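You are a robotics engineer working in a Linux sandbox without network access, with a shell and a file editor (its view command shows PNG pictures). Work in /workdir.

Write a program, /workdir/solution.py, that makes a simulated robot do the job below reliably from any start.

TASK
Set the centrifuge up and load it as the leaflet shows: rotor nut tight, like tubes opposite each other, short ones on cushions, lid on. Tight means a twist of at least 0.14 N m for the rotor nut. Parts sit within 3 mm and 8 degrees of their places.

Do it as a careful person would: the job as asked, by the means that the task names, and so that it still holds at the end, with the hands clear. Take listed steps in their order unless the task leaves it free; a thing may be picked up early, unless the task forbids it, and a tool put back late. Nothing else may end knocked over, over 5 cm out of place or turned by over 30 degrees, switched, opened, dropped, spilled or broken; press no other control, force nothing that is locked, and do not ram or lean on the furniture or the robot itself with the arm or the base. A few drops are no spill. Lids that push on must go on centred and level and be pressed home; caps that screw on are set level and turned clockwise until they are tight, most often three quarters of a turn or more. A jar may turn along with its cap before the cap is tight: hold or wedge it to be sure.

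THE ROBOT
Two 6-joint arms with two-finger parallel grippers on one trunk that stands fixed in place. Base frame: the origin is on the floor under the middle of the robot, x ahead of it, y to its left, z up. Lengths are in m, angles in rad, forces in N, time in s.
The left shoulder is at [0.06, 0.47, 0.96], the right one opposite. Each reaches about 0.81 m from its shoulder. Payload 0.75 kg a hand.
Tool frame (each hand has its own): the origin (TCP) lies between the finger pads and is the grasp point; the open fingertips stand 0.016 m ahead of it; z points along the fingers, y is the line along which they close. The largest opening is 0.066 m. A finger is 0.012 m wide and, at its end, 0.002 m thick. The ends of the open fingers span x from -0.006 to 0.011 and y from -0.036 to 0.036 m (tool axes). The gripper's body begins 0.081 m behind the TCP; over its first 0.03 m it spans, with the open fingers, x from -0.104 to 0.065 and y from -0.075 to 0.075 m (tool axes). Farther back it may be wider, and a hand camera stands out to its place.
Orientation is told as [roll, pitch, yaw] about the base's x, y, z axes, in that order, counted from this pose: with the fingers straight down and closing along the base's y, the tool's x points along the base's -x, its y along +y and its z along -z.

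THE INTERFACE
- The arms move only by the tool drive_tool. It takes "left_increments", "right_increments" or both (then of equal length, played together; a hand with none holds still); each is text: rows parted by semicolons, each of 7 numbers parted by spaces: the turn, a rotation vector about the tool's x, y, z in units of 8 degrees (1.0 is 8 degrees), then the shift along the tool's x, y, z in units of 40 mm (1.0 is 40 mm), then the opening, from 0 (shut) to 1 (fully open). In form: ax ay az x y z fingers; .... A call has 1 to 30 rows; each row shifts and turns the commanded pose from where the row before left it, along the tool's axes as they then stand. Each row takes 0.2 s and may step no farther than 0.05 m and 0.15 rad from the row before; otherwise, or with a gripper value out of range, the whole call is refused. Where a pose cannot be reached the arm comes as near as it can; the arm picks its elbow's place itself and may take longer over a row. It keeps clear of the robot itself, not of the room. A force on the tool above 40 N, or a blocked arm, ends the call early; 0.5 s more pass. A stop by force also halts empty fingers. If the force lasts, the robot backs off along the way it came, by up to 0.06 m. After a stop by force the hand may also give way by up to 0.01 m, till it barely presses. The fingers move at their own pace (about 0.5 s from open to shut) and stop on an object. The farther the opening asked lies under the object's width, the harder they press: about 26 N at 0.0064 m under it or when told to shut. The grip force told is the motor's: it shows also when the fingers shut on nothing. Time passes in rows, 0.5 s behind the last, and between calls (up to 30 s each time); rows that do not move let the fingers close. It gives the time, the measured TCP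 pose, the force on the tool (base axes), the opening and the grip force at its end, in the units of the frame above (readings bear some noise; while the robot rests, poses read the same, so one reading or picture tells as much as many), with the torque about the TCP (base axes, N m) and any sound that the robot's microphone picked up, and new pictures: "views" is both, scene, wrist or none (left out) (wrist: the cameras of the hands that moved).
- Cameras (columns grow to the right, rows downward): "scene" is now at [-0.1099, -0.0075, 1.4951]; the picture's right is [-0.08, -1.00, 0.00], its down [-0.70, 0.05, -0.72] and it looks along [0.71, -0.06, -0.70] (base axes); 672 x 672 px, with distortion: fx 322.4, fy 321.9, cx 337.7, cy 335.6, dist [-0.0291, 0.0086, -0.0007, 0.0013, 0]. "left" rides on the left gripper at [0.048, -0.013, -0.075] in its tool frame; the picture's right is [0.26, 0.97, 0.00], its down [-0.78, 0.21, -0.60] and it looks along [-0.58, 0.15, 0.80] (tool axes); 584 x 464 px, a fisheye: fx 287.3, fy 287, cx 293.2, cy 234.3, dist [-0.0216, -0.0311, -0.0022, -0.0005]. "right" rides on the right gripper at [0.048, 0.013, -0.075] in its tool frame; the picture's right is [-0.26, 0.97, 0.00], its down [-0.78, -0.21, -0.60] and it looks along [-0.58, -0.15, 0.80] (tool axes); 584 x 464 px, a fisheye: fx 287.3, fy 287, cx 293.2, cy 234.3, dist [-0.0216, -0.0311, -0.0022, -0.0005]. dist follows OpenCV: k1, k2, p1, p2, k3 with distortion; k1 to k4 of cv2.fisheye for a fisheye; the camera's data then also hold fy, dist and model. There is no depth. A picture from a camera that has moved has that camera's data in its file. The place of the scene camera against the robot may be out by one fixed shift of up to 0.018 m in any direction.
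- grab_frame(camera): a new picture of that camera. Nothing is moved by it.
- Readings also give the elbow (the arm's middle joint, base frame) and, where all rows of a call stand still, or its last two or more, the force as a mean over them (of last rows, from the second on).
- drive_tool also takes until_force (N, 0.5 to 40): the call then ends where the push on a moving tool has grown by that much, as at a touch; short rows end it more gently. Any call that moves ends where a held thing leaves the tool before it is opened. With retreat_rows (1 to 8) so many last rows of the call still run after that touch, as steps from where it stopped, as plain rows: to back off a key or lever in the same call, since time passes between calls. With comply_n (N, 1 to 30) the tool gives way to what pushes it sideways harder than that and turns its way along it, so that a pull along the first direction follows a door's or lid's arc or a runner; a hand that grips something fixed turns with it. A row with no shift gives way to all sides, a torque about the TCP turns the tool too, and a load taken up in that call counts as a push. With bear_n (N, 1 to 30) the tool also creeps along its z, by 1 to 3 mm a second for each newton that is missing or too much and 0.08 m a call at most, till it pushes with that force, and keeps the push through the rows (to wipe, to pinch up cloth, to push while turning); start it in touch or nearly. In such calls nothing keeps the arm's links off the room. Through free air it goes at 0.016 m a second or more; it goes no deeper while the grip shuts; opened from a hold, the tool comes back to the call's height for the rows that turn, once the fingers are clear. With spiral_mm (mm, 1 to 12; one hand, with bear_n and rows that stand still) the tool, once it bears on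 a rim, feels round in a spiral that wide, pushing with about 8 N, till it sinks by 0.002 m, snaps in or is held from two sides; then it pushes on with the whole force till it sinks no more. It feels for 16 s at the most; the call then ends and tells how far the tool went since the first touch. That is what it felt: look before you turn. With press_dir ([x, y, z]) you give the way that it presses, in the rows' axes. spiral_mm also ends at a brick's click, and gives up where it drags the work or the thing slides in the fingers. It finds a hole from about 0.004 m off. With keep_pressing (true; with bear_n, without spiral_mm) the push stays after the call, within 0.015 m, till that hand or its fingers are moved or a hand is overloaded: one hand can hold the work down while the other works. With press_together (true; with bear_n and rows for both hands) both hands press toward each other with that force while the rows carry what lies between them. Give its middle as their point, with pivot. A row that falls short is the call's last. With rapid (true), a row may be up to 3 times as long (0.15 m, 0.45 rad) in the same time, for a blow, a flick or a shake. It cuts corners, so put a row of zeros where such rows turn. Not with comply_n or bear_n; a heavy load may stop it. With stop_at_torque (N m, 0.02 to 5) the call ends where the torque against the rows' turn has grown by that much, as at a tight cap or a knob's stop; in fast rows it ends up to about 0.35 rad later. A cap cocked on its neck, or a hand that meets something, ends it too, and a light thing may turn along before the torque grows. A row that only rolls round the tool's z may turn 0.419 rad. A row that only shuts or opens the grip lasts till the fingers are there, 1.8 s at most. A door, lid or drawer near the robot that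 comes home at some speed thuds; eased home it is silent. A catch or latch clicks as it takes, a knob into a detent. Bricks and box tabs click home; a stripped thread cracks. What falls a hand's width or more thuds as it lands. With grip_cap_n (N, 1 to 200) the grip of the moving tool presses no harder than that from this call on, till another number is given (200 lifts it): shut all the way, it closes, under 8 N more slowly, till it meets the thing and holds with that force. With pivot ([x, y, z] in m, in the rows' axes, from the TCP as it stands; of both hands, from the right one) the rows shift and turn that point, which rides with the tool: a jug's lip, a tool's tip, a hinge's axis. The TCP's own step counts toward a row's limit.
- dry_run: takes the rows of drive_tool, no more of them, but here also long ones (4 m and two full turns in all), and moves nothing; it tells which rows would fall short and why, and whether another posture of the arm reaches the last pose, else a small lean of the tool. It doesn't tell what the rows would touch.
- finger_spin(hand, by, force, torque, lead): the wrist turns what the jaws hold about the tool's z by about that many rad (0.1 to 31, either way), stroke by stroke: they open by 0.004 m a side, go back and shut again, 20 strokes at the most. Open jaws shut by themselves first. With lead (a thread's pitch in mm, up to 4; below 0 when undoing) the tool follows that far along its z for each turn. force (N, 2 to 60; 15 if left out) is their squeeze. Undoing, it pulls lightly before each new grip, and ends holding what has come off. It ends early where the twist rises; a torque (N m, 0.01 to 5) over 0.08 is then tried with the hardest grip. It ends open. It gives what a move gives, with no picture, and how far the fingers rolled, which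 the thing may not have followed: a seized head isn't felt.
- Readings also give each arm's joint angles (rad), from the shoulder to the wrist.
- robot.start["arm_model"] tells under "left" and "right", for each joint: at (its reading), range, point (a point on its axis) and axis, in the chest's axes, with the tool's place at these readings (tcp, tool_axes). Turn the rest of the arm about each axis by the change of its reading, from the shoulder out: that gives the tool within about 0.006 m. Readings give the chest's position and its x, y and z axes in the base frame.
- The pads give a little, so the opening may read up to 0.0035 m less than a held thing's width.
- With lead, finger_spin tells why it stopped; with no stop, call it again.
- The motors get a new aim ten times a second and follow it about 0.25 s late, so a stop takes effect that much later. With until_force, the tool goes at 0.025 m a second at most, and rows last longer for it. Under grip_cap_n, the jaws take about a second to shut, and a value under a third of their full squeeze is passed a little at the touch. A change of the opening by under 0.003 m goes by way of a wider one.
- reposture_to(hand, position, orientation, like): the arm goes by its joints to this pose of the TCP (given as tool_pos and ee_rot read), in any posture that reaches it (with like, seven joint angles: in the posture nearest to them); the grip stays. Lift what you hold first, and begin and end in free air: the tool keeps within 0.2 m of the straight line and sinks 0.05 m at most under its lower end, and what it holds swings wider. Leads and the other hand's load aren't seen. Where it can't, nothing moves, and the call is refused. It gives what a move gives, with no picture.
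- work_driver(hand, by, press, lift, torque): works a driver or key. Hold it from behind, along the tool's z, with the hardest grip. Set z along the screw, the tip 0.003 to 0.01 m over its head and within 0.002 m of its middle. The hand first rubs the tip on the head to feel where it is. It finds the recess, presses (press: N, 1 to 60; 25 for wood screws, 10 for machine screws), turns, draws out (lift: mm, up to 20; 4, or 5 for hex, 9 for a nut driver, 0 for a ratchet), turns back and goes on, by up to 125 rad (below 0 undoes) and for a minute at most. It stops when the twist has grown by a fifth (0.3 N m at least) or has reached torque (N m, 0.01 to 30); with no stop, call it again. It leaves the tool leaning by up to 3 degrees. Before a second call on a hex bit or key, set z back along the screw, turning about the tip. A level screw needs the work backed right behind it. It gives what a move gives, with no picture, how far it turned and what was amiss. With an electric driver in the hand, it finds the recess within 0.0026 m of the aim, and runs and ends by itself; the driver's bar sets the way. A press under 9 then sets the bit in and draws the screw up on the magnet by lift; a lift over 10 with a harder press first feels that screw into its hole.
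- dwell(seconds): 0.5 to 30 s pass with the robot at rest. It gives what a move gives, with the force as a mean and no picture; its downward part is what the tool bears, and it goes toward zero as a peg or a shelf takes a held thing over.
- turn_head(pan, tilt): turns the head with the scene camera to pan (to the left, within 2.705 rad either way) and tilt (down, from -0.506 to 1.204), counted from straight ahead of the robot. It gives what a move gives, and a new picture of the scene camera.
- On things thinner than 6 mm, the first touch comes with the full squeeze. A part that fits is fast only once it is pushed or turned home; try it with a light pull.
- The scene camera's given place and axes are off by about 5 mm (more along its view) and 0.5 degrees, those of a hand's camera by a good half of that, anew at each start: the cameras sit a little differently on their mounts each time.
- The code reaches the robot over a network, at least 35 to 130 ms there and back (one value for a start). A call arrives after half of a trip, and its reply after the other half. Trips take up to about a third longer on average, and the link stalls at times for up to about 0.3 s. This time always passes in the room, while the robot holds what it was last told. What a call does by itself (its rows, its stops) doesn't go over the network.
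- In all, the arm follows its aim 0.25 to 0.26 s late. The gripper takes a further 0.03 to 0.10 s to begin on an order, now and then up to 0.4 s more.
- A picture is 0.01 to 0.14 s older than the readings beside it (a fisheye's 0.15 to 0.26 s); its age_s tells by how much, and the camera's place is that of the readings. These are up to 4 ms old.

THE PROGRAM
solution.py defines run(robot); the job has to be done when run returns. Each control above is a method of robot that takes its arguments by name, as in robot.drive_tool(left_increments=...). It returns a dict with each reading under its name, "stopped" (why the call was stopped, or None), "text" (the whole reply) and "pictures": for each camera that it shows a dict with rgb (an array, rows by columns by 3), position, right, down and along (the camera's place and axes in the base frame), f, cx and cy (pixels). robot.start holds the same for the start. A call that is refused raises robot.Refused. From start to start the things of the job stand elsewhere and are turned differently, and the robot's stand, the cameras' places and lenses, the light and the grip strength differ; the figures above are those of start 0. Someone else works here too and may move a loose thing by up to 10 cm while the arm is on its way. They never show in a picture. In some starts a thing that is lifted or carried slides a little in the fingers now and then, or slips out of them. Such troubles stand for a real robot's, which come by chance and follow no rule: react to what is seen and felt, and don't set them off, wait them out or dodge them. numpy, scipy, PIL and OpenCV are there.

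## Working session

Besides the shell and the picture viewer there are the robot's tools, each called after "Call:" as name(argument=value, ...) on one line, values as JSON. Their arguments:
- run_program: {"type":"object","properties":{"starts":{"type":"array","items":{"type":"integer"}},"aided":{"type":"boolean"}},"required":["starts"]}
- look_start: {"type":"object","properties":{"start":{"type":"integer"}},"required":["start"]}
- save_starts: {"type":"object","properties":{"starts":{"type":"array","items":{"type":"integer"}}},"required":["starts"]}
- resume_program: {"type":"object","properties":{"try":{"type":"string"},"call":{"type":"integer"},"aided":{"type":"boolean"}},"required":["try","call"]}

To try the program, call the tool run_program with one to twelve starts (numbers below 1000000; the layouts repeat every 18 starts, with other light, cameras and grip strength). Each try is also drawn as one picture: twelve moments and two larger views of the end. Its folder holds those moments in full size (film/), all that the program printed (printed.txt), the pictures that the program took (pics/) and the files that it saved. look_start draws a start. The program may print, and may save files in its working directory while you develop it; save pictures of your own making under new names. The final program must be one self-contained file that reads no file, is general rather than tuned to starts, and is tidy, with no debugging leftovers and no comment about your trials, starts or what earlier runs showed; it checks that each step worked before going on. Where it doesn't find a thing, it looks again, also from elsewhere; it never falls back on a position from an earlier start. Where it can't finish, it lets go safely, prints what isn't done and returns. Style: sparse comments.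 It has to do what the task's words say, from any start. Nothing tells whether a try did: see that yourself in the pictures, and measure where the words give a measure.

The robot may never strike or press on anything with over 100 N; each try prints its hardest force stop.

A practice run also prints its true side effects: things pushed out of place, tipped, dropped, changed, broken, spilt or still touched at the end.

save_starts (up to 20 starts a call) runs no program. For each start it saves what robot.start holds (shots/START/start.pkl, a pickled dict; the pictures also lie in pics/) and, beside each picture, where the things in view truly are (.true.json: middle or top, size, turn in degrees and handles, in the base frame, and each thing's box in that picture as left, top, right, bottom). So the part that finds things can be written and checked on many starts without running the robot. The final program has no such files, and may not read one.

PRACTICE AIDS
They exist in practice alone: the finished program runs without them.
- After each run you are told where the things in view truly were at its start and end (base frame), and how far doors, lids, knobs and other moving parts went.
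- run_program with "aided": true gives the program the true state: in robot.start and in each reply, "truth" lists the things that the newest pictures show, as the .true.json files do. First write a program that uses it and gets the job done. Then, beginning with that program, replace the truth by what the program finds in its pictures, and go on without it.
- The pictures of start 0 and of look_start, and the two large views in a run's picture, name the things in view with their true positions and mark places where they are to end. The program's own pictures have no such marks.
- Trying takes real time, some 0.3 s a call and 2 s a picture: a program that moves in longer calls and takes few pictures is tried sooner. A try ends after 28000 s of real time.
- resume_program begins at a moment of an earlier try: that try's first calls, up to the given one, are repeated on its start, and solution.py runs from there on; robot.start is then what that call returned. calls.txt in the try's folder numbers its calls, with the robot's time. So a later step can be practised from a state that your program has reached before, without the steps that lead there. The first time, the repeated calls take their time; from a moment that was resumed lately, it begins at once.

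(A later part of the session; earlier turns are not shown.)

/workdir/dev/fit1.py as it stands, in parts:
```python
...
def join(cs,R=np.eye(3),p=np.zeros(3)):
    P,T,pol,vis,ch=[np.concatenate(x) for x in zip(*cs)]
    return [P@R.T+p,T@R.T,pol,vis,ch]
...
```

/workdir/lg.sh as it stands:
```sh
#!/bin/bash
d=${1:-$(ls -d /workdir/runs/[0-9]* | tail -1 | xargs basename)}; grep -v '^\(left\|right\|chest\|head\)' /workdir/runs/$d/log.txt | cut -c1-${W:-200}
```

```bash
cd /workdir && ./lg.sh 030_start39 | grep -v "settle\|lower" | awk '$1>=284 && $1<470 || /part sl|room/' | grep -v "anchor\|track" | cut -c1-170 | head -80
```

```text
 59  305 part sleeve [6.62 0.85] [ -0.2  -0.3   0.  667.7 136.5 738.5]
 59  305 part sleeve [5.98 0.86] [  0.3  -0.    0.  613.3 259.4 738.4]
 59  305 part sleeve [5.67 0.8 ] [ -0.5  -0.6   0.  644.4  -5.3 741.4]
 59  305 part sleeve [4.89 0.85] [  0.3  -0.5  -0.  435.8  14.7 740.6]
 59  305 part sleeve [2.59 0.64] [   0.1   -0.3   -0.   630.6 -144.8  741.1]
 59  305 part sleeve [2.45 0.84] [  0.5  -0.6  -0.  378.8 334.8 740.1]
 59  307 room [('damper ring', [5.2, 5.2, 5.2, 5.2, 5.2, 5.2, 5.2])]
284 1044 nut 0.87 [-0.1  0.5 -0.  -0.3  0.5  1.5]
284 1044 snapshot 1044
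284 1049 options sleeve [0.44 0.01 0.74] [(np.float64(0.8), 'r', 'sleeve', [0.531, -0.176, 0.778])]
287 1060 far sleeve right 0.53 0.00 9 [  0.1   0.   -0.  435.2  14.2 740.6] [-0.6 -0.5 -0. ]
287 1061   grip 0.9 [ 122.  -122.   -10.7   14.5   -0.    72.6] [ 0.88  1.04  0.69  0.13  1.26 -0.71]
289 1066   near 0.00 0 [-0. -0.  0.] [  0.    0.   -0.  435.2  14.2 740.6]
289 1066 TROUBLE the sleeve is not where it was
294 1077 hunted sleeve 1 [  2.4  -1.8   0.6 437.5  16.9 738.6] (np.float64(0.6794313222640576), np.float64(0.8243243243243243))
294 1081 options sleeve [ 0.63 -0.14  0.74] [(np.float64(1.1), 'r', 'sleeve', [0.461, -0.215, 0.778])]
296 1091 far sleeve right 0.86 0.34 97 [   0.1   -0.4    0.   632.4 -144.5  738.3] [ 1.9  0.3 -2.7]
296 1092   grip 2.0 [  -0.  -155.     0.    29.9   -0.    67.7] [ 0.59  1.06  0.73 -0.26  0.99  0.7 ]
298 1096   near 0.88 99 [-0.5 -0.6  1.2] [  -0.1   -0.3   -0.   631.9 -145.1  739.6]
304 1102   shut 21.9 [-0.1  0.2  0.2  0.4  0.6 -0.7]
305 1106 place sleeve 0.0 [ 0.79  0.59  1.24 -0.24  1.27 -0.23]
311 1132   held 0.82 [79, 46, 79] [-0.7 -0.2  0.3 -0.5 -0.2 -1.1] to seat [ -0.2   1.  149.8  -0.8  -3.2  78.8]
326 1165   after 0.89 [56, 56] [-0.3 -0.1 -0.   0.4 -0.1  0.9] [0.27 0.24 0.85]
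326 1165 snapshot 1166
326 1172 options sleeve [0.67 0.14 0.74] [(np.float64(1.6), 'l', 'sleeve', [0.391, -0.174, 0.778])]
328 1179 far sleeve left 0.87 0.97 103 [  1.    1.3  -0.  671.3 132.7 734.7] [-1.8 -4.5 -1.7]
328 1179   grip 1.5 [ -50.5 -121.9   23.5   51.2    0.    51.4] [ 0.4   0.99  1.04  0.78  0.44 -0.94]
330 1184   near 0.84 83 [-2.7  2.3  5.1] [ -0.1   0.   -0.  668.6 135.  739.7]
335 1189   shut 21.9 [ 0.3  0.1 -0.2  0.4  0.8 -0.6]
336 1191 place sleeve 0.9 [0.96 1.06 0.48 0.11 0.94 0.62]
342 1215   held 0.73 [66, 49, 66] [ 0.3  1.5 -0.3 -0.1  0.8 -0.3] to seat [ -2.    2.2 164.3  -2.3  -3.   77.6]
353 1239 blocked 0
354 1243 place sleeve 0.8 [0.97 1.04 0.52 0.04 0.9  0.7 ]
359 1260   held 0.70 [66, 49, 66] [ 0.1 -0.1 -0.1  0.5 -0.4 -0.7] to seat [  0.5  -1.4 166.    1.9   2.8  84.2]
369 1281 blocked 1
370 1286 place sleeve 0.8 [0.97 1.05 0.51 0.06 0.9  0.67]
375 1300   held 0.69 [66, 51, 66] [ 0.3  0.9 -0.3 -0.4  0.4  0.5] to seat [ -1.3   1.4 165.   -3.1  -1.5  74.5]
390 1341   after 1.00 [56, 36] [-0.  -0.2 -0.   0.  -0.1  0.4] [-0.19 -0.1   0.39]
390 1341 snapshot 1342
390 1346 options sleeve [0.38 0.33 0.74] [(np.float64(1.7), 'l', 'sleeve', [0.461, -0.053, 0.778])]
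392 1355 far sleeve left 0.87 0.97 86 [ -2.1   0.3   0.  380.9 342.3 736.8] [ 5.2 12.5 -0.1]
392 1355   grip 1.7 [ 87.3 -87.3 -55.6  59.9   0.   37.7] [ 0.74  0.78  1.67 -0.66  1.65  2.67]
394 1360   near 0.70 71 [-2.1 -6.6  3. ] [ -0.3  -0.1   0.  378.7 335.7 739.8]
398 1363   shut 22.5 [ 0.4  0.1 -0.   0.4 -0.2 -1.1]
399 1366 place sleeve 0.8 [ 1.    1.06  0.46 -0.17  0.99 -0.08]
406 1390   held 0.71 [66, 40, 66] [ 0.8  0.9 -1.6  0.5  0.5 -1.1] to seat [  0.6  -1.7 119.8   0.7   0.1  77.2]
421 1421   after 0.95 [36, 56] [ 1.1 -0.6  0.   0.7  1.6  0.4] [-0.01  0.33  0.41]
421 1421 snapshot 1421
421 1427 options sleeve [0.44 0.02 0.74] [(np.float64(2.4), 'r', 'sleeve', [0.533, -0.172, 0.778])]
424 1440 far sleeve right 0.67 0.26 85 [  4.7  -0.6   0.2 435.9  21.2 736.1] [-1.6  4.3 -2.5]
424 1441   grip 2.1 [ 124.7 -124.7   -5.4    9.1   -0.    73.3] [ 0.89  1.06  0.68  0.12  1.26 -0.71]
426 1446   near 0.00 0 [ 0.   0.7 -2.2] [  4.5  -0.7   0.1 435.9  21.8 733.9]
426 1446 TROUBLE the sleeve is not where it was
431 1459 hunted sleeve 1 [ -0.3  -0.9  -0.  436.2  13.7 738.7] (np.float64(0.6831419866738345), np.float64(0.918918918918919))
431 1462 options sleeve [0.44 0.01 0.74] [(np.float64(1.2), 'r', 'sleeve', [0.533, -0.172, 0.778])]
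434 1475 far sleeve right 0.93 0.00 14 [ -0.    0.1  -0.  434.9  15.7 738.9] [-1.3  2.1  0.2]
434 1476   grip 1.0 [ 122.  -122.   -10.7   14.5   -0.    72.6] [ 0.88  1.06  0.67  0.13  1.27 -0.71]
436 1481   near 0.00 0 [ 0.1 -0.1  0.2] [  0.   -0.   -0.  435.   15.7 739.1]
436 1481 TROUBLE the sleeve is not where it was
```

```bash
cd /workdir && ./lg.sh 030_start36 | awk '$1>=770 && $1<935' | grep -v "anchor\|settle" | cut -c1-150 | head -150
```

```text
770 2329   track 0.92 [74, 86] [-0.   0.3 -0.1 -0.  -0.3  0.6] 28.4
770 2330   after 1.00 [56, 56] [ 0.7 -0.7  0.   0.7  0.4  0.3] [-0.14 -0.33  0.31]
770 2330 snapshot 2330
770 2331 options cushion [0.31 0.33 0.74] [(np.float64(2.8), 'l', 'cushion', [0.524, -0.016, 0.78])]
772 2339 far cushion left 1.00 0.99 36 [  1.6  -0.1   0.  312.4 332.8 738.6] [ 2.6  3.6 -0.6]
772 2340   grip 2.8 [  99.4 -129.5  -17.5    9.5    0.    27.5] [ 0.72  0.38  2.25 -0.52  0.82  2.46]
774 2344   near 1.00 36 [-0.4  0.1  0.6] [  2.9  -0.3   0.  312.  332.8 739.1]
778 2349   shut 11.8 [ 0.1  0.  -0.  -0.6  0.5  0.2]
779 2352 place cushion 2.3 [ 0.97  1.    0.62 -0.32  1.25 -0.73]
786 2376   track 0.85 [47, 69] [-0.3 -0.1  0.3 -0.   0.2  0.6] 28.3
786 2376   held 0.98 [19, 13, 19] [-0.4 -4.   0.1  1.1  0.1 -0.5] to seat [  1.3   6.5 164.7   1.2  -2.1  88.9]
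786 2377   host 1.00 [-0.  -0.   0.  -0.   0.   0.1]
786 2377    lower [ 4.6 -0.3] [ 1.2 -2.1 88.9] [-0.3  2.6  1.6] 0
787 2379    lower [-1.1 -0.4] [-3.6  4.  78.1] [-1.8  3.4  0.5] 0
788 2380    lower [ 0.3 -0.1] [ 0.9 -0.7 71.2] [ 3.  -5.7 -1.9] 0
789 2382    lower [0.2 0. ] [ 1.1  0.6 68.1] [-0.2 -1.1  3.5] 0
790 2385    lower [ 0.1 -0. ] [ 3.2  0.2 65.4] [-0.8  1.2  0.3] 1
791 2386    lower [0.3 0.3] [ 2.5 -1.5 66.1] [ 1.9 -3.4 -0.7] 5
792 2388    lower [0.5 0.1] [ 3.9 -1.3 66.1] [ 1.4 -2.3  0.2] 9
795 2394   track 0.96 [34, 67] [-0.   0.2  0.1  0.1 -0.   0.3] 28.6
795 2395   host 0.88 [ 0.   0.   0.   0.3  0.  -0. ]
795 2395 blocked 0
796 2399 place cushion 6.5 [ 1.    1.09  0.46 -0.44  1.35 -0.42]
802 2415   track 0.58 [41, 69] [-0.6  0.1 -0.3 -0.4 -0.8  0.3] 28.7
802 2416   held 0.97 [19, 19] [-0.4  0.2  0.1  0.1 -0.1 -0.1] to seat [ -0.7  -0.  179.9   1.9  -0.3  91.8]
802 2416   watched 0.94 [16] [-0.  -0.1 -0.   2.8  4.  -1.6] to seat [ -0.6  -0.  179.9  -0.9  -4.2  90.3]
802 2416   host 0.90 [-0.   0.  -0.   0.2  0.1  0. ]
802 2416    lower [-0.   0.4] [-1.  -4.4 90.2] [-1.9  3.7 -0.7] 0
803 2419    lower [-0.7 -0.1] [-1.3  2.  77.8] [ 3.3 -5.7 -1.2] 0
804 2420    lower [0.4 0. ] [ 1.6 -1.2 73.8] [ 1.3 -0.8  1.4] 0
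805 2422    lower [0. 0.] [ 0.6  0.8 69.6] [ 1.3 -0.6  2.3] 0
806 2423    lower [-0.3 -0.2] [ 0.7  1.1 66.3] [-5.4  8.4  0.4] 0
807 2424    lower [0.2 0.2] [ 0.7 -1.2 62.8] [-0.7  0.6  2. ] 0
808 2429    lower [0.5 0.1] [ 0.9 -3.3 62.5] [-2.5  2.3  2.4] 3
809 2433    lower [0.7 0.2] [ 1.  -4.  62.5] [-2.2  1.3  3.9] 7
812 2444   track 0.87 [31, 63] [-0.  -0.3 -0.8  0.1 -0.1  0.4] 28.4
812 2444   host 0.86 [ 0.  -0.   0.  -0.1  0.   0.2]
812 2444 blocked 1
813 2448 place cushion 5.9 [ 0.99  1.06  0.52 -0.42  1.31 -0.44]
818 2458   track 0.84 [44, 70] [-0.1  0.1  0.3 -0.1 -0.1  0.3] 27.5
818 2459   held 0.96 [19, 15, 19] [ 0.1  0.  -0.  -0.3  0.   0.4] to seat [  0.6  -0.9 179.   -0.3   4.4  89.2]
818 2459   host 0.86 [ 0.  -0.  -0.  -0.6 -0.  -0. ]
818 2459    lower [-0.6 -0.4] [ 0.3  4.4 89.2] [ 2.9 -4.5 -0.5] 0
819 2461    lower [0. 0.] [ 0.  -0.2 85.2] [-4.8  7.6 -0.6] 0
820 2462    lower [-0.   0.1] [-0.1  1.  78.3] [-0.4  0.8  2.3] 0
821 2463    lower [-0.4 -0.1] [-0.   1.  72.4] [-5.3  7.9  0.1] 0
822 2465    lower [0.1 0.2] [ 0.3  0.5 67.8] [ 1.9 -1.7  1.7] 0
823 2466    lower [-0.  -0.2] [-0.  1. 64.] [-2.6  4.2  2.6] 0
824 2468    lower [0.4 0.2] [ 0.1 -1.8 61.4] [-1.3  1.2  2.5] 1
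825 2473    lower [ 0.4 -0.1] [ 0.5 -2.7 61.2] [-7.6  9.4  3.4] 4
826 2477    lower [ 0.5 -0.1] [ 0.1 -3.6 61.3] [-8.7  8.8  4.6] 8
829 2486   track 0.87 [36, 61] [-0.1  0.2 -2.7  0.  -0.3  0.4] 27.8
829 2487   host 0.89 [-0.   0.   0.   0.5  0.6  0.1]
829 2487 blocked 2
830 2490 place cushion 5.6 [ 1.01  0.99  0.67 -0.49  1.2  -0.15]
835 2501   track 0.86 [37, 70] [-0.1  0.1  0.2 -0.1 -0.4  0.2] 25.1
835 2502   held 0.96 [19, 14, 19] [ 0.2  0.5 -0.1 -0.1  0.1  0.1] to seat [   0.1    0.3 -165.4    1.3   -3.6   91.7]
835 2502   host 0.87 [ 0.  -0.   0.  -0.7 -1.  -0.1]
835 2502    lower [-0.2  0.1] [ 2.  -2.5 91.8] [ 0.9 -1.3  1.4] 0
836 2505    lower [-0.3  0. ] [-1.2  0.5 80.4] [  6.1 -10.9  -1.4] 0
837 2506    lower [-0.   0.1] [ 2.7 -0.8 76.5] [-4.8  7.6 -0.2] 1
838 2507    lower [0.4 0. ] [ 1.4 -1.8 72.8] [ 0.9 -1.8  1.3] 1
839 2508    lower [ 0.1 -0.2] [ 0.5 -1.1 67.3] [-5.7  5.8  1.3] 0
840 2509    lower [-0.  -0.2] [ 0.8 -0.9 63.1] [-5.1  6.9  1.5] 0
841 2512    lower [0.7 0.2] [ 1.5 -2.7 62.5] [-2.  -2.2  8.1] 3
842 2517    lower [-0.4 -0. ] [ 0.6  0.  55.6] [-6.8  9.5 -0.9] 0
847 2535   track 0.84 [39, 77] [-0.4 -0.  -0.3  0.1 -0.4  0.7] 25.2
847 2535   collar 0.00
847 2535 snapshot 2536
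847 2536 options cushion [0.42 0.41 0.74] [(np.float64(3.7), 'l', 'cushion', [0.375, -0.072, 0.78])]
849 2544 far cushion left 1.00 0.96 36 [  1.7  -0.2  -0.  417.8 412.4 738.6] [-0.9  1.4 -0.9]
849 2545   grip 3.7 [ 113.4 -113.4  -25.1   10.9   -0.    26.9] [ 0.39  0.54  1.95 -0.57  0.98  2.38]
851 2549   near 1.00 36 [-0.6  0.3  0.6] [  3.3   0.4   0.  417.2 412.6 739.3]
856 2554   shut 11.7 [ 0.2 -0.1 -0.1 -1.6 -1.4 -0.6]
857 2558 place cushion 9.2 [ 0.79  1.11  0.44  0.51  1.47 -0.1 ]
864 2582   track 0.53 [59, 73] [ 0.   0.2 -0.2  0.5  0.3  1.3] 24.9
864 2583   held 0.94 [18, 18] [-0.4 -1.3  0.2  0.1  0.3 -0.1] to seat [ 2.6  0.7 15.2  6.2  1.5 99.5]
864 2583   watched 0.60 [18] [ 0.1  0.  -0.  -1.7  4.  -0.2] to seat [ 2.7  0.8 15.2  3.6  4.9 99.5]
864 2583   host 0.93 [ 0.   0.  -0.   0.  -0.2  0.1]
864 2583    lower [2.7 0.4] [ 3.6  5.1 99.4] [-5.1  5.5 -1.7] 0
865 2585    lower [-3.  -0.9] [-7.  -9.7 76.1] [-0.7 -0.2  1.5] 0
866 2587    lower [0.4 0.3] [-0.2  1.7 73.8] [ 4.8 -4.  -1.8] 1
867 2588    lower [0.8 0.4] [ 8.1 -0.2 83.8] [-6.1  6.7  0.3] 14
870 2594   track 0.95 [59, 69] [-0.1  0.4  0.   0.  -0.3  0.5] 24.7
870 2594   host 0.97 [ 0.   0.   0.   0.1 -0.1 -0. ]
870 2594 blocked 0
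871 2597 TROUBLE the cushion could not be held over its place
872 2599 place cushion 0.2 [-0.06  0.23  2.41  0.43  0.85 -2.5 ]
876 2615   held 0.94 [18, 18] [-0.1  1.2  0.  -0.2  0.1  0.4] to seat [  0.1  -1.7 150.3  -3.   -0.1  22.2]
876 2615    lower [-1.2 -0.4] [-3.  -0.1 22.2] [ 0.9 -0.2  1.9] 0
877 2616    lower [ 0.  -0.1] [-2.3 -0.8 15.3] [-3.1  0.   0.9] 0
878 2617    lower [ 0.1 -0.1] [-1.2 -0.1  9.2] [-3.  -0.2  2.3] 0
879 2619    lower [ 0.1 -0.2] [-0.7 -0.1  2.5] [-3.   0.   1.1] 0
880 2620    lower [ 0.  -0.2] [-0.6  0.1 -2.4] [-4.   1.1  2. ] 0
881 2621    lower [ 0.2 -0.1] [-1.  -0.8 -4.9] [-3.9 -0.1  9.4] 1
882 2622    lower [ 0.2 -0.1] [-1.3 -0.3 -8.6] [-1.9  1.   3.8] 0
885 2628 options cushion [0.29 0.42 0.74] [(np.float64(3.9), 'l', 'cushion', [0.375, -0.072, 0.78])]
887 2632 far cushion left 0.39 0.00 36 [  0.1   1.4   0.  291.2 409.6 740.1] [  1.2 -10.4   0.1]
887 2633   grip 3.7 [-142.5  -82.3   31.6   10.9   -0.    26.9] [-0.05  0.34  2.38  0.51  0.83 -2.57]
889 2638   near 0.28 36 [ 0.1  2.4 -0.7] [  0.8   1.6  -0.3 291.3 411.9 739.4]
889 2638 TROUBLE the cushion is not where it was
910 2691 hunted cushion 9 [-122.2    7.2  125.3  468.    42.7  834.4] (np.float64(0.6914791103594576), np.float64(0.7222222222222222))
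910 2701 options cushion [0.47 0.04 0.83] [(np.float64(24.5), 'r', 'cushion', [0.375, -0.072, 0.78]), (np.float64(26.4), 'r', 'cushion', [0.347, -0.13
914 2723 far cushion right 0.50 0.00 36 [ 124.8    2.4 -127.4  459.6   42.2  835. ] [-8.3 -0.5  0.5]
914 2723   grip 44.2 [159.8  21.   66.2  -5.6   1.   26.3] [ 1.17  1.15  0.55 -0.79  1.34  1.21]
916 2729 far cushion right 0.44 0.00 36 [-123.4    0.5  130.5  459.9   43.   834.9] [ 0.3  0.8 -0.1]
916 2729   grip 44.9 [ -28.7 -107.1   20.1   18.7    2.    20.6] [ 0.93  0.76  1.23  0.09  0.56 -2.1 ]
918 2736 far cushion right 0.33 0.00 36 [ 114.1   14.  -124.6  443.2   42.   834.4] [-16.7  -1.1  -0.4]
918 2736 TROUBLE the cushion is not where it was
922 2745 hunted cushion 2 [  9.8  86.7 -10.1 461.3  42.9 834.4] (np.float64(0.6573782182225096), np.float64(0.7222222222222222))
922 2755 options cushion [0.46 0.04 0.83] [(np.float64(33.7), 'r', 'cushion', [0.375, -0.072, 0.78]), (np.float64(44.9), 'r', 'cushion', [0.347, -0.13
924 2764 far cushion right 0.31 0.00 36 [ 10.2  86.3 -10.7 459.7  43.1 834.3] [-1.6  0.2 -0.2]
924 2764 TROUBLE the cushion is not where it was
931 2784 hunted cushion 3 [-32.2  88.3  30.9 367.9  -8.8 835.5] (np.float64(0.6607229388785014), np.float64(0.5555555555555556))
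931 2790 options cushion [ 0.37 -0.01  0.83] [(np.float64(33.0), 'l', 'cushion', [0.375, -0.072, 0.78]), (np.float64(37.6), 'l', 'cushion', [0.367, 0.
933 2798 far cushion left 0.39 0.00 36 [-18.5  94.3  16.7 370.4   5.  836.3] [ 2.5 13.8  0.8]
933 2798   grip 32.3 [ -13.7 -104.3   10.5   18.7    1.    19.5] [0.78 0.79 1.13 0.45 1.23 0.99]
```

```bash
cd /workdir && cat > dev/ins.py <<'E'
import sys,glob,re,numpy as np
np.set_printoptions(linewidth=200,suppress=True,precision=1)
nums=lambda s:[float(x) for x in re.findall(r'-?\d+\.?\d*',s)]
RIM={'sleeve':58,'cushion':64,'green':43.7,'yellow':63.7,'purple':63.7}
rows=[]
for run in sorted(glob.glob('/workdir/runs/'+sys.argv[1]+'*')):
    cur=None;arm='?';tilt=0
    for l in open(run+'/log.txt'):
        w=l.split()
        if len(w)<3 or not w[0].isdigit(): continue
        tag=w[2]
        if tag=='far': arm='L' if 'left' in l else 'R'
        if tag=='place':
            cur=dict(run=run[-2:],n=int(w[0]),k=w[3],arm=arm,q=nums(l.split('[')[1]),low=[],res='ok',held='',w=''); rows.append(cur)
        if cur is None: continue
        if tag=='lower':
            b=[nums(x.split(']')[0]) for x in l.split('[')[1:]]; cur['low'].append(b[1])
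        if tag=='held' and not cur['held']: cur['held']=l.split('[')[1].split(']')[0]+' %s'%w[3]
        if tag=='watched': cur['w']='W'
        if tag=='blocked': cur['res']='BLK'; cur=None
        if tag in('options','TROUBLE'): cur=None
if __name__=='__main__':
  for c in rows:
    if c['k'] not in RIM or not c['low'] or c['low'][0][2]<50: continue
    if len(sys.argv)>2 and not c['k'].startswith(sys.argv[2]): continue
    L=np.array(c['low']); h=L[:,2]-RIM[c['k']]; i=np.flatnonzero(h>0)[-1] if (h>0).any() else 0
    sel=[j for j in range(len(L)) if -9<h[j]<9][:4]
    print(c['run'],c['n'],c['k'][:3],c['arm'],'e%.2f'%c['q'][2],c['res'],c['w'],'|',' '.join('%.1f,%.1f@%.0f'%(*L[j,:2],h[j]) for j in sel),'| end %.0f'%h[-1],'|',c['held'])
E
python3 dev/ins.py 030 sle
```

```text
36 310 sle L e1.22 BLK  | 1.1,1.7@3 -0.1,-0.5@-2 1.8,-0.2@-5 4.8,-0.2@-5 | end -5 | 79, 54, 79 0.83
36 328 sle L e1.22 ok  | 1.3,-0.4@7 -0.1,1.0@3 0.6,0.7@-1 0.9,0.5@-5 | end -49 | 81, 54, 81 0.80
36 360 sle L e1.02 BLK  | -0.1,0.7@8 0.1,-0.4@4 0.2,0.6@0 -0.4,0.3@-4 | end -4 | 64, 58, 64 0.78
36 378 sle L e1.03 BLK  | -1.0,-0.5@6 0.8,0.3@3 -0.0,0.0@0 -0.0,0.4@-4 | end -4 | 66, 60, 66 0.76
36 395 sle L e1.06 BLK  | -0.7,-0.2@3 -0.7,0.1@-2 -1.5,1.4@-4 -1.4,1.5@-4 | end -4 | 66, 60, 66 0.74
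36 412 sle L e1.06 BLK  | 0.5,-1.3@7 2.0,-1.1@5 0.1,-0.5@6 1.7,-0.3@5 | end 6 | 66, 60, 66 0.74
36 427 sle L e1.07 BLK  | 1.8,0.6@8 2.1,0.2@4 2.0,0.5@-0 0.2,0.6@-4 | end -4 | 66, 61, 66 0.72
36 444 sle L e1.10 BLK  | 0.8,1.0@5 1.8,1.8@3 -0.4,1.4@-3 -0.8,1.1@-4 | end -4 | 66, 59, 66 0.75
36 486 sle L e0.91 ok  | 1.8,0.2@9 -0.2,-0.6@2 -0.0,0.4@-3 -0.2,0.1@-8 | end -51 | 64, 61, 64 0.77
36 519 sle L e1.09 ok  | 0.9,1.0@8 0.7,-0.1@3 0.1,0.0@-2 0.3,0.3@-6 | end -51 | 65, 62, 65 0.62
36 551 sle L e1.02 BLK  | -1.0,-0.3@3 0.2,-0.5@-3 1.6,1.1@-4 3.5,2.9@-4 | end -4 | 81, 59, 81 0.87
36 569 sle L e1.05 ok  | 1.2,-2.2@7 0.8,1.5@4 0.6,-0.2@-1 2.1,0.8@-3 | end -51 | 81, 57, 81 0.76
36 602 sle L e0.85 BLK  | -0.6,-0.6@4 -0.6,-0.0@2 0.2,-0.3@-2 0.4,0.2@-4 | end -4 | 65, 44, 65 0.68
36 620 sle L e0.96 BLK  | -1.6,0.8@4 -0.7,-0.4@-2 0.0,-0.2@-4 -2.0,-2.2@-4 | end -4 | 65, 48, 65 0.71
36 636 sle L e0.98 BLK  | -1.4,-0.4@6 -1.3,-0.1@1 -0.7,-0.6@-2 -1.3,-1.5@-4 | end -4 | 64, 44, 64 0.72
36 652 sle L e1.05 BLK  | -1.2,-2.0@4 -1.2,-1.0@-1 -0.0,-1.1@-3 0.6,-0.4@-5 | end -4 | 64, 44, 64 0.73
36 668 sle L e1.10 ok  | 0.8,0.0@6 1.3,-0.7@1 1.0,-0.3@-4 1.3,-0.3@-6 | end -51 | 65, 44, 65 0.70
36 700 sle L e0.89 BLK  | -1.2,-0.1@7 -1.3,-0.5@1 -0.3,-0.5@-3 0.0,-0.5@-4 | end -4 | 65, 52, 65 0.73
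36 717 sle L e0.94 BLK  | -0.3,0.6@6 -0.2,0.4@1 -0.2,0.1@-4 0.3,0.0@-5 | end -4 | 65, 52, 65 0.64
36 732 sle L e0.97 BLK  | -1.8,1.5@7 -1.8,-1.3@2 -1.3,-0.3@-1 0.2,0.2@-4 | end -4 | 65, 52, 65 0.69
36 748 sle L e1.03 ok  | -0.9,-1.7@5 -0.4,-1.3@1 -0.1,-0.4@-3 0.5,-0.1@-5 | end -51 | 66, 51, 66 0.69
39 305 sle R e1.24 ok  | 1.1,0.3@5 1.1,0.8@2 -0.7,0.4@-3 -0.2,0.6@-8 | end -51 | 79, 46, 79 0.82
39 336 sle L e0.48 BLK  | -0.2,-0.5@5 2.3,0.6@5 -0.9,-0.2@3 1.0,0.8@-1 | end -6 | 66, 49, 66 0.73
39 354 sle L e0.52 BLK  | 0.7,-0.3@5 0.8,0.0@2 2.2,0.8@-0 3.2,1.5@-1 | end -1 | 66, 49, 66 0.70
39 370 sle L e0.51 ok  | -1.1,-1.3@8 0.2,0.3@4 -1.0,-0.3@-4 -0.1,-0.3@-6 | end -50 | 66, 51, 66 0.69
39 399 sle L e0.46 ok  | 0.2,-1.1@9 0.3,-1.0@4 0.0,0.1@-1 0.4,-0.6@-6 | end -50 | 66, 40, 66 0.71
41 331 sle L e0.87 ok  | -1.9,0.8@-1 -0.2,0.6@-4 -0.3,-0.1@-8 | end -51 | 81, 54, 81 0.78
41 362 sle L e0.86 ok  | 0.6,0.7@8 -1.6,-0.0@2 0.6,0.4@-2 0.7,0.1@-6 | end -51 | 81, 50, 81 0.83
41 393 sle L e1.28 BLK  | 0.2,0.6@3 1.4,-1.0@-2 2.6,-0.7@-4 5.4,-1.5@-4 | end -4 | 78, 53, 78 0.79
41 410 sle L e1.29 ok  | 0.4,0.5@8 0.8,0.4@3 0.8,-0.5@-1 1.0,0.4@-6 | end -51 | 79, 51, 79 0.80
41 440 sle L e1.22 BLK  | 1.1,0.3@8 -0.5,0.9@3 0.4,-0.2@-1 1.2,0.8@-2 | end -2 | 77, 51, 77 0.84
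41 459 sle L e1.26 BLK  | 0.4,-0.0@7 -0.1,-0.1@2 1.3,1.0@-2 2.5,1.2@-2 | end -3 | 79, 52, 79 0.79
41 476 sle L e1.34 ok  | -0.5,-0.2@6 -0.8,-0.9@3 0.4,-0.4@-1 0.7,0.1@-6 | end -50 | 79, 53, 79 0.83
41 511 sle L e0.73 BLK  | 1.1,-0.6@8 -0.3,0.7@2 0.7,-0.1@-2 0.5,0.1@-2 | end -3 | 64, 49, 64 0.73
41 526 sle L e0.67 ok  | 0.2,-1.0@5 -0.5,-0.7@1 0.5,-0.1@-4 | end -51 | 64, 47, 64 0.75
41 573 sle R e0.79 BLK  | -1.0,0.1@7 -0.3,0.3@1 -1.6,-0.2@-1 -2.5,-0.6@-1 | end -1 | 39, 48, 39 0.80
41 590 sle R e0.81 BLK  | 0.2,-0.0@6 0.2,-0.5@2 -0.2,-0.3@-1 -5.1,-0.5@-2 | end -2 | 41, 48, 41 0.78
41 606 sle R e0.80 BLK  | -1.4,0.0@5 -1.6,0.4@1 -0.5,0.3@-1 -0.6,-0.1@-2 | end -1 | 50, 48, 50 0.80
41 622 sle R e1.11 BLK  | 0.8,-1.1@7 -0.1,-0.3@2 -1.0,-1.0@-0 -1.2,-1.4@-1 | end -1 | 47, 46, 47 0.82
41 641 sle R e1.08 BLK  | 1.1,-0.4@9 1.5,0.0@3 -0.3,0.5@-1 -2.7,-0.4@-1 | end -1 | 49, 47, 49 0.81
41 657 sle R e1.10 BLK  | 0.9,0.8@4 0.1,0.9@2 -0.3,0.9@-1 -0.5,0.8@-1 | end -1 | 53, 47, 53 0.82
41 697 sle R e0.80 ok  | 0.6,0.2@7 -0.8,0.4@0 -0.0,0.2@-6 | end -50 | 76, 47, 76 0.84
43 307 sle L e0.84 BLK  | -1.8,-0.5@5 0.0,0.4@3 -0.1,0.3@-2 -0.2,1.0@-2 | end -2 | 81, 50, 81 0.89
43 324 sle L e0.74 BLK  | 1.7,0.5@3 -0.9,0.5@-2 -1.1,0.7@-2 -1.5,0.9@-3 | end -3 | 81, 50, 81 0.90
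43 338 sle L e0.77 ok  | -0.5,1.0@8 -0.3,0.6@2 -1.2,0.1@-5 -0.1,0.6@-7 | end -52 | 81, 51, 81 0.91
43 368 sle L e1.08 ok  | -0.9,1.4@8 1.0,-0.6@3 0.3,-0.1@-0 0.1,-0.1@-5 | end -52 | 80, 52, 80 0.84
43 400 sle L e0.80 ok  | 0.3,-0.5@8 0.4,-0.5@3 -0.1,-0.5@-2 -0.3,0.3@-7 | end -50 | 66, 49, 66 0.81
43 430 sle L e1.48 BLK  | 0.5,0.1@7 -0.4,-0.4@2 0.1,0.2@-2 2.9,-0.7@-4 | end -4 | 78, 52, 78 0.85
43 448 sle L e1.50 ok  | 0.5,0.5@7 -0.1,0.5@2 -0.1,0.3@-2 0.3,0.5@-7 | end -51 | 81, 52, 81 0.82
43 478 sle L e1.19 BLK  | 0.9,0.8@7 -1.0,-1.4@1 1.0,-0.1@-2 0.6,1.1@-4 | end -5 | 79, 51, 79 0.84
43 495 sle L e1.08 ok  | 0.0,0.2@7 1.5,0.1@4 0.5,-1.1@-1 0.3,-0.4@-6 | end -50 | 78, 50, 78 0.81
43 526 sle L e1.21 ok  | 0.1,0.4@7 -0.0,0.1@1 -0.0,-0.5@-3 -0.2,-0.4@-9 | end -50 | 64, 51, 64 0.65
44 296 sle L e0.71 ok  | -0.7,0.4@7 -0.5,-0.2@2 0.5,0.6@-2 0.8,0.2@-6 | end -51 | 80, 50, 80 0.84
44 328 sle L e0.80 ok  | -0.4,-0.6@8 1.1,-0.8@4 -0.3,0.6@-2 -0.2,0.2@-7 | end -50 | 79, 57, 79 0.83
44 360 sle L e1.24 ok  | -0.5,2.3@9 -0.3,0.5@3 0.4,-0.1@-2 0.5,0.4@-6 | end -51 | 80, 54, 80 0.84
44 390 sle L e1.21 ok  | 0.5,-1.0@7 0.1,-0.9@3 1.6,1.1@-1 0.4,0.5@-6 | end -51 | 78, 52, 78 0.85
44 423 sle L e0.76 ok  | -0.1,0.5@5 0.2,0.5@2 -0.5,-0.0@-4 -0.4,-0.5@-9 | end -51 | 65, 47, 65 0.73
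44 453 sle L e0.58 ok  | -0.1,0.5@2 -0.1,0.9@-2 0.7,0.9@-3 | end -51 | 70, 52, 70 0.72
45 392 sle R e1.74 BLK  | 1.8,-1.2@8 0.3,-0.8@2 0.8,1.1@0 0.0,2.7@-0 | end -0 | 81, 50, 81 0.79
45 410 sle R e1.77 BLK  | 1.1,-0.5@7 0.2,-0.1@2 1.3,1.5@0 0.4,2.5@0 | end 0 | 63, 52, 63 0.79
45 427 sle R e1.77 BLK  | 1.9,1.4@8 0.8,0.8@2 0.5,1.8@1 -0.9,2.5@0 | end -0 | 64, 51, 64 0.80
45 442 sle R e1.76 BLK  | 0.8,-1.6@6 -0.3,-1.3@2 -1.1,0.2@1 -0.6,1.6@0 | end 0 | 65, 50, 65 0.75
45 457 sle R e1.63 BLK  | 1.4,-0.9@9 1.7,-0.2@2 3.1,2.2@1 2.8,2.5@1 | end 1 | 64, 51, 64 0.80
45 472 sle R e1.63 ok  | 0.3,1.2@8 -0.0,0.5@2 -2.1,1.1@-1 -1.5,1.3@-6 | end -51 | 64, 51, 64 0.82
45 504 sle R e1.56 BLK  | 0.2,-0.5@8 0.6,0.2@2 -0.7,0.2@-2 -2.0,1.0@-3 | end -3 | 66, 41, 66 0.72
45 522 sle R e1.58 BLK  | 0.3,-0.8@7 0.8,-0.4@2 -1.6,1.1@-0 -3.3,2.1@-0 | end -0 | 64, 48, 64 0.67
45 538 sle R e1.57 ok  | -0.5,-0.7@6 0.0,0.6@3 -0.7,0.4@-1 -0.1,0.5@-6 | end -51 | 64, 48, 64 0.72
45 567 sle L e0.78 BLK  | -2.2,0.9@6 -0.7,0.6@1 1.4,0.5@-1 1.1,-0.6@-4 | end -4 | 67, 53, 67 0.57
45 584 sle L e0.79 ok  | 0.3,0.4@8 1.2,1.4@2 0.8,-0.8@-2 0.5,-0.7@-6 | end -52 | 66, 57, 66 0.62
45 619 sle L e0.74 ok  | 0.9,-1.3@6 0.6,0.4@3 0.8,0.0@-1 1.0,1.7@-4 | end -50 | 68, 55, 68 0.53
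45 653 sle L e0.73 BLK  | -0.1,1.2@7 0.7,1.5@2 -0.2,-0.6@-3 0.5,-0.6@-4 | end -5 | 65, 57, 65 0.63
45 671 sle L e0.74 ok  | -0.8,0.1@7 0.2,0.1@-0 0.2,-0.2@-7 | end -52 | 66, 56, 66 0.63
45 699 sle L e0.48 BLK  | -0.7,-0.0@8 -0.1,0.3@3 0.0,-0.0@-2 0.3,0.3@-4 | end -5 | 64, 42, 64 0.66
45 717 sle L e0.49 ok  | -0.5,-0.8@5 -0.3,0.0@1 0.4,0.1@-4 0.1,-0.1@-8 | end -49 | 64, 42, 64 0.68
50 294 sle L e0.81 ok  | 0.3,0.5@8 0.1,-0.8@2 0.6,0.0@-4 0.5,0.0@-8 | end -50 | 65, 50, 65 0.82
50 328 sle L e1.22 ok  | 0.9,0.2@7 0.8,0.1@3 -0.4,-0.1@-2 1.0,-1.0@-7 | end -50 | 79, 54, 79 0.85
50 360 sle L e1.17 ok  | 1.4,2.2@8 0.7,1.2@2 1.2,-0.2@-2 1.0,-0.3@-6 | end -51 | 76, 51, 76 0.86
50 392 sle L e0.93 ok  | 0.9,0.8@2 -0.2,-0.0@-3 -0.3,-0.1@-7 | end -51 | 65, 57, 65 0.67
50 425 sle R e1.09 BLK  | 0.3,-0.5@7 0.5,-0.3@2 -0.6,-0.5@-3 -1.1,-1.3@-3 | end -3 | 65, 50, 65 0.82
50 442 sle R e1.08 ok  | -0.2,-0.8@8 0.1,0.1@2 0.6,0.0@-3 0.3,-0.7@-7 | end -51 | 65, 50, 65 0.78
50 473 sle L e0.63 BLK  | -0.3,0.6@7 1.2,-0.3@2 0.5,-0.9@-2 0.1,-0.2@-4 | end -4 | 67, 43, 67 0.77
50 490 sle L e0.66 ok  | -0.0,-1.1@6 -0.6,0.5@0 -0.1,-0.3@-5 | end -51 | 67, 41, 67 0.80
51 392 sle L e0.92 ok  | 1.5,0.6@8 -0.5,0.9@2 -0.5,0.6@-5 -0.3,0.4@-9 | end -50 | 82, 52, 82 0.84
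51 422 sle L e0.91 BLK  | 0.3,0.0@5 -0.5,-1.1@2 -0.3,0.4@-2 -1.1,1.5@-4 | end -4 | 80, 51, 80 0.89
51 441 sle L e0.92 ok  | 0.9,0.5@6 1.7,0.7@2 0.9,0.1@-2 0.5,0.2@-5 | end -51 | 83, 51, 83 0.87
51 471 sle L e1.32 ok  | 0.9,-0.5@9 0.3,-0.1@2 0.2,0.5@-3 1.0,-0.5@-6 | end -51 | 78, 52, 78 0.90
51 502 sle L e1.36 ok  | 0.9,-0.7@8 0.6,0.5@3 -0.4,-0.6@-2 0.3,-0.4@-6 | end -51 | 77, 51, 77 0.77
51 534 sle L e0.63 ok  | 0.4,-1.7@6 -0.2,0.2@2 -0.1,-0.0@-3 0.1,0.2@-8 | end -49 | 65, 45, 65 0.75
51 564 sle L e0.85 BLK  | -0.6,-0.2@7 -1.2,0.2@1 0.0,-0.1@-2 0.2,-0.3@-2 | end -3 | 66, 52, 66 0.82
51 580 sle L e0.90 BLK  | -0.4,1.3@6 0.1,0.5@1 0.3,0.4@-3 0.4,0.7@-4 | end -7 | 66, 51, 66 0.77
51 597 sle L e0.95 BLK  | -2.6,-0.1@5 -1.4,0.6@0 -1.1,0.7@-0 -1.1,0.7@-1 | end -1 | 66, 51, 66 0.73
51 611 sle L e0.97 BLK  | -0.8,-0.6@2 0.2,-0.2@-3 0.4,-0.4@-4 -1.3,1.0@-4 | end -4 | 66, 50, 66 0.79
51 626 sle L e0.94 ok  | 1.1,1.3@7 0.3,0.2@1 1.1,0.6@-4 | end -50 | 65, 50, 65 0.72
52 423 sle L e0.83 ok  | -0.2,0.1@2 0.5,0.8@-2 0.1,0.5@-6 | end -51 | 82, 49, 82 0.83
52 454 sle L e0.84 ok  | -0.4,-0.3@8 -0.3,0.0@3 -0.4,-0.1@-4 -0.0,-0.2@-7 | end -52 | 83, 56, 83 0.84
52 485 sle L e1.21 ok  | -0.3,-1.3@9 0.2,-0.5@2 0.3,-0.8@-2 1.5,0.4@-4 | end -51 | 78, 55, 78 0.84
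52 517 sle L e1.24 ok  | -0.3,0.2@8 -0.1,0.5@2 -0.4,-0.1@-2 -0.3,0.5@-7 | end -51 | 77, 51, 77 0.87
52 549 sle L e0.69 BLK  | 0.4,0.6@9 -0.4,0.7@2 0.6,-0.5@-2 0.1,-0.5@-4 | end -3 | 67, 52, 67 0.69
52 565 sle L e0.69 ok  | -0.5,0.2@6 0.6,1.7@1 0.1,0.0@-4 | end -50 | 67, 49, 67 0.76
52 594 sle L e0.77 ok  | -1.7,0.7@4 -0.9,0.3@-2 -0.7,-0.5@-8 | end -50 | 64, 50, 64 0.70
```

```bash
cd /workdir && cat dev/sh.py; ./lg.sh 030_start36 | awk '$1>=360 && $1<397' | grep -v "settle" | cut -c1-150; ls runs/030_start36/show | awk -F_ '$1>=360 && $1<400' | tr '\n' ' '
```

```text
import sys,glob,cv2,numpy as np
run=glob.glob('/workdir/runs/'+sys.argv[1]+'*')[0]; a,b=int(sys.argv[2]),int(sys.argv[3]); tags=sys.argv[4].split(',') if len(sys.argv)>4 else None
fs=[f for f in sorted(glob.glob(run+'/show/*.jpg')) if a<=int(f.split('/')[-1].split('_')[0])<=b and (not tags or f[:-4].split('_')[-1] in tags)]
ims=[cv2.resize(cv2.imread(f),(380,380)) for f in fs[:20]]; c=min(5,len(ims))
while len(ims)%c: ims.append(ims[0]*0)
cv2.imwrite('/workdir/v/a.png',np.vstack([np.hstack(ims[i:i+c]) for i in range(0,len(ims),c)])); print(len(fs))
360 1193 place sleeve 0.1 [0.84 0.76 1.02 0.35 0.94 0.22]
366 1211   anchor casi left 0.98 96 [ 0.1 -0.1  0.   0.5  0.   0.1]
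366 1211   anchor casi right 1.0 151 [-0.  -0.1 -0.1 -0.3 -0.8 -0.2]
366 1211   track 0.88 [159, 168] [-0.1 -0.   0.2  0.4 -0.6  0.5] 29.8
366 1212   anchor land left 0.93 228 [-0.1 -0.  -0.   0.1 -0.4 -0.8]
366 1212   anchor land right 0.95 262 [ 0.3 -0.4  0.1  1.8  1.7  0.3]
366 1217   held 0.78 [64, 58, 64] [-0.8 -0.1  0.7  0.2  0.4 -1.1] to seat [  0.7   0.9 119.9   1.1   0.5  81.7]
366 1217    lower [ 0.9 -0.1] [ 1.1  0.5 81.7] [0.4 0.  1.9] 0
367 1221    lower [-0.  -0.2] [-1.1  0.3 78.9] [ 2.3 -3.3  1. ] 1
368 1223    lower [-0.1 -0.2] [ 0.7  0.4 72.6] [ 1.  -0.7  1.6] 0
369 1224    lower [-0. -0.] [-0.1  0.7 65.9] [-1.3  1.6  0.3] 0
370 1225    lower [0.1 0.2] [ 0.1 -0.4 62.3] [ 3.  -2.3  1. ] 0
371 1227    lower [-0.  -0.2] [ 0.2  0.6 58.4] [ 2.7 -2.4  0.4] 0
372 1228    lower [-0.1 -0.1] [-0.4  0.3 54.1] [ 1.6 -0.5  2.5] 0
373 1230    lower [-0.3 -0.5] [-1.1  1.6 54. ] [2.5 0.5 5.6] 3
374 1232    lower [-0.  -0.5] [-1.3  1.8 54. ] [-3.3  7.   3.1] 7
377 1238   anchor casi left 0.98 91 [ 0.3 -0.  -0.1  1.   0.6  0.5]
377 1238   anchor casi right 1.0 144 [-0.1  0.3 -0.  -1.5 -1.1 -0.5]
377 1238   track 0.89 [126, 144] [ 0.   0.5  0.3  0.  -0.2  0.7] 30.0
377 1238   anchor land left 0.91 188 [-0.2  0.3  0.2 -1.3 -0.6 -0.4]
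377 1238   anchor land right 0.93 238 [ 0.3 -0.3  0.3  1.   1.5  0.3]
377 1238 blocked 0
378 1242 place sleeve 0.1 [0.84 0.76 1.03 0.36 0.93 0.22]
383 1252   anchor casi left 0.96 95 [ 0.  -0.4 -0.2  0.8  0.2  0.5]
383 1253   anchor casi right 1.0 151 [-0.2  0.3 -0.3 -1.3 -1.1 -0.1]
383 1254   track 0.89 [162, 164] [-0.2  0.2 -0.6 -0.1 -0.3  0.6] 30.3
383 1254   anchor land left 0.9 231 [ 0.1  0.   0.  -0.   0.4 -0.2]
383 1254   anchor land right 0.94 264 [ 0.1 -0.1  0.   0.7  0.8  0.1]
383 1257   held 0.76 [66, 60, 66] [ 0.4  1.5 -0.3 -0.1 -0.1  0.2] to seat [ -1.3  -0.1 120.8   3.7   0.5  82.6]
383 1257    lower [-0.6  0.9] [ 3.7  0.5 82.6] [ 0.1 -0.2  2.3] 0
384 1261    lower [0.2 0.4] [ 0.8  0.4 74.2] [ 5.8 -5.8 -0.1] 0
385 1262    lower [0.3 0.1] [ 1.1  0.9 68.6] [ 5.8 -6.6 -0.1] 0
386 1264    lower [0.3 0. ] [-1.  -0.5 63.8] [ 4.9 -6.3 -0.4] 0
387 1265    lower [-0.3 -0.1] [ 0.8  0.3 61.4] [ 1.2 -0.5  1.9] 0
388 1266    lower [ 0.1 -0.2] [-0.   0.  58.3] [ 0.6 -1.   2.3] 0
389 1268    lower [ 0.2 -0.4] [-0.   0.4 54.2] [ 1.1 -1.4  2.5] 0
390 1270    lower [-0.4 -0.3] [ 0.2  0.9 53.8] [-2.9  6.7  4. ] 3
391 1272    lower [-0.1 -0.7] [-0.5  2.  53.9] [1.5 0.1 4.7] 7
394 1279   anchor casi left 0.98 89 [ 0.1 -0.  -0.1  0.2  0.1  0.4]
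394 1279   anchor casi right 1.0 143 [-0.2  0.1 -0.  -0.7 -1.2 -0.1]
394 1279   track 0.93 [128, 142] [-0.2  0.9  1.2 -0.  -0.3  0.6] 29.7
394 1279   anchor land left 0.91 186 [-0.2  0.3  0.4 -1.2 -0.7 -0.4]
394 1279   anchor land right 0.9 232 [ 0.1 -0.4 -0.   2.5  0.4 -0.3]
394 1279 blocked 1
395 1282 place sleeve 0.1 [0.85 0.74 1.06 0.34 0.88 0.24]
0366_077_anchor.jpg 0366_078_anchor.jpg 0366_079_held.jpg 0366_080_held.jpg 0366_081_held.jpg 0377_082_anchor.jpg 0377_083_anchor.jpg 0383_084_anchor.jpg 0383_085_anchor.jpg 0383_086_held.jpg 0383_087_held.jpg 0383_088_held.jpg 0394_089_anchor.jpg 0394_090_anchor.jpg 
```

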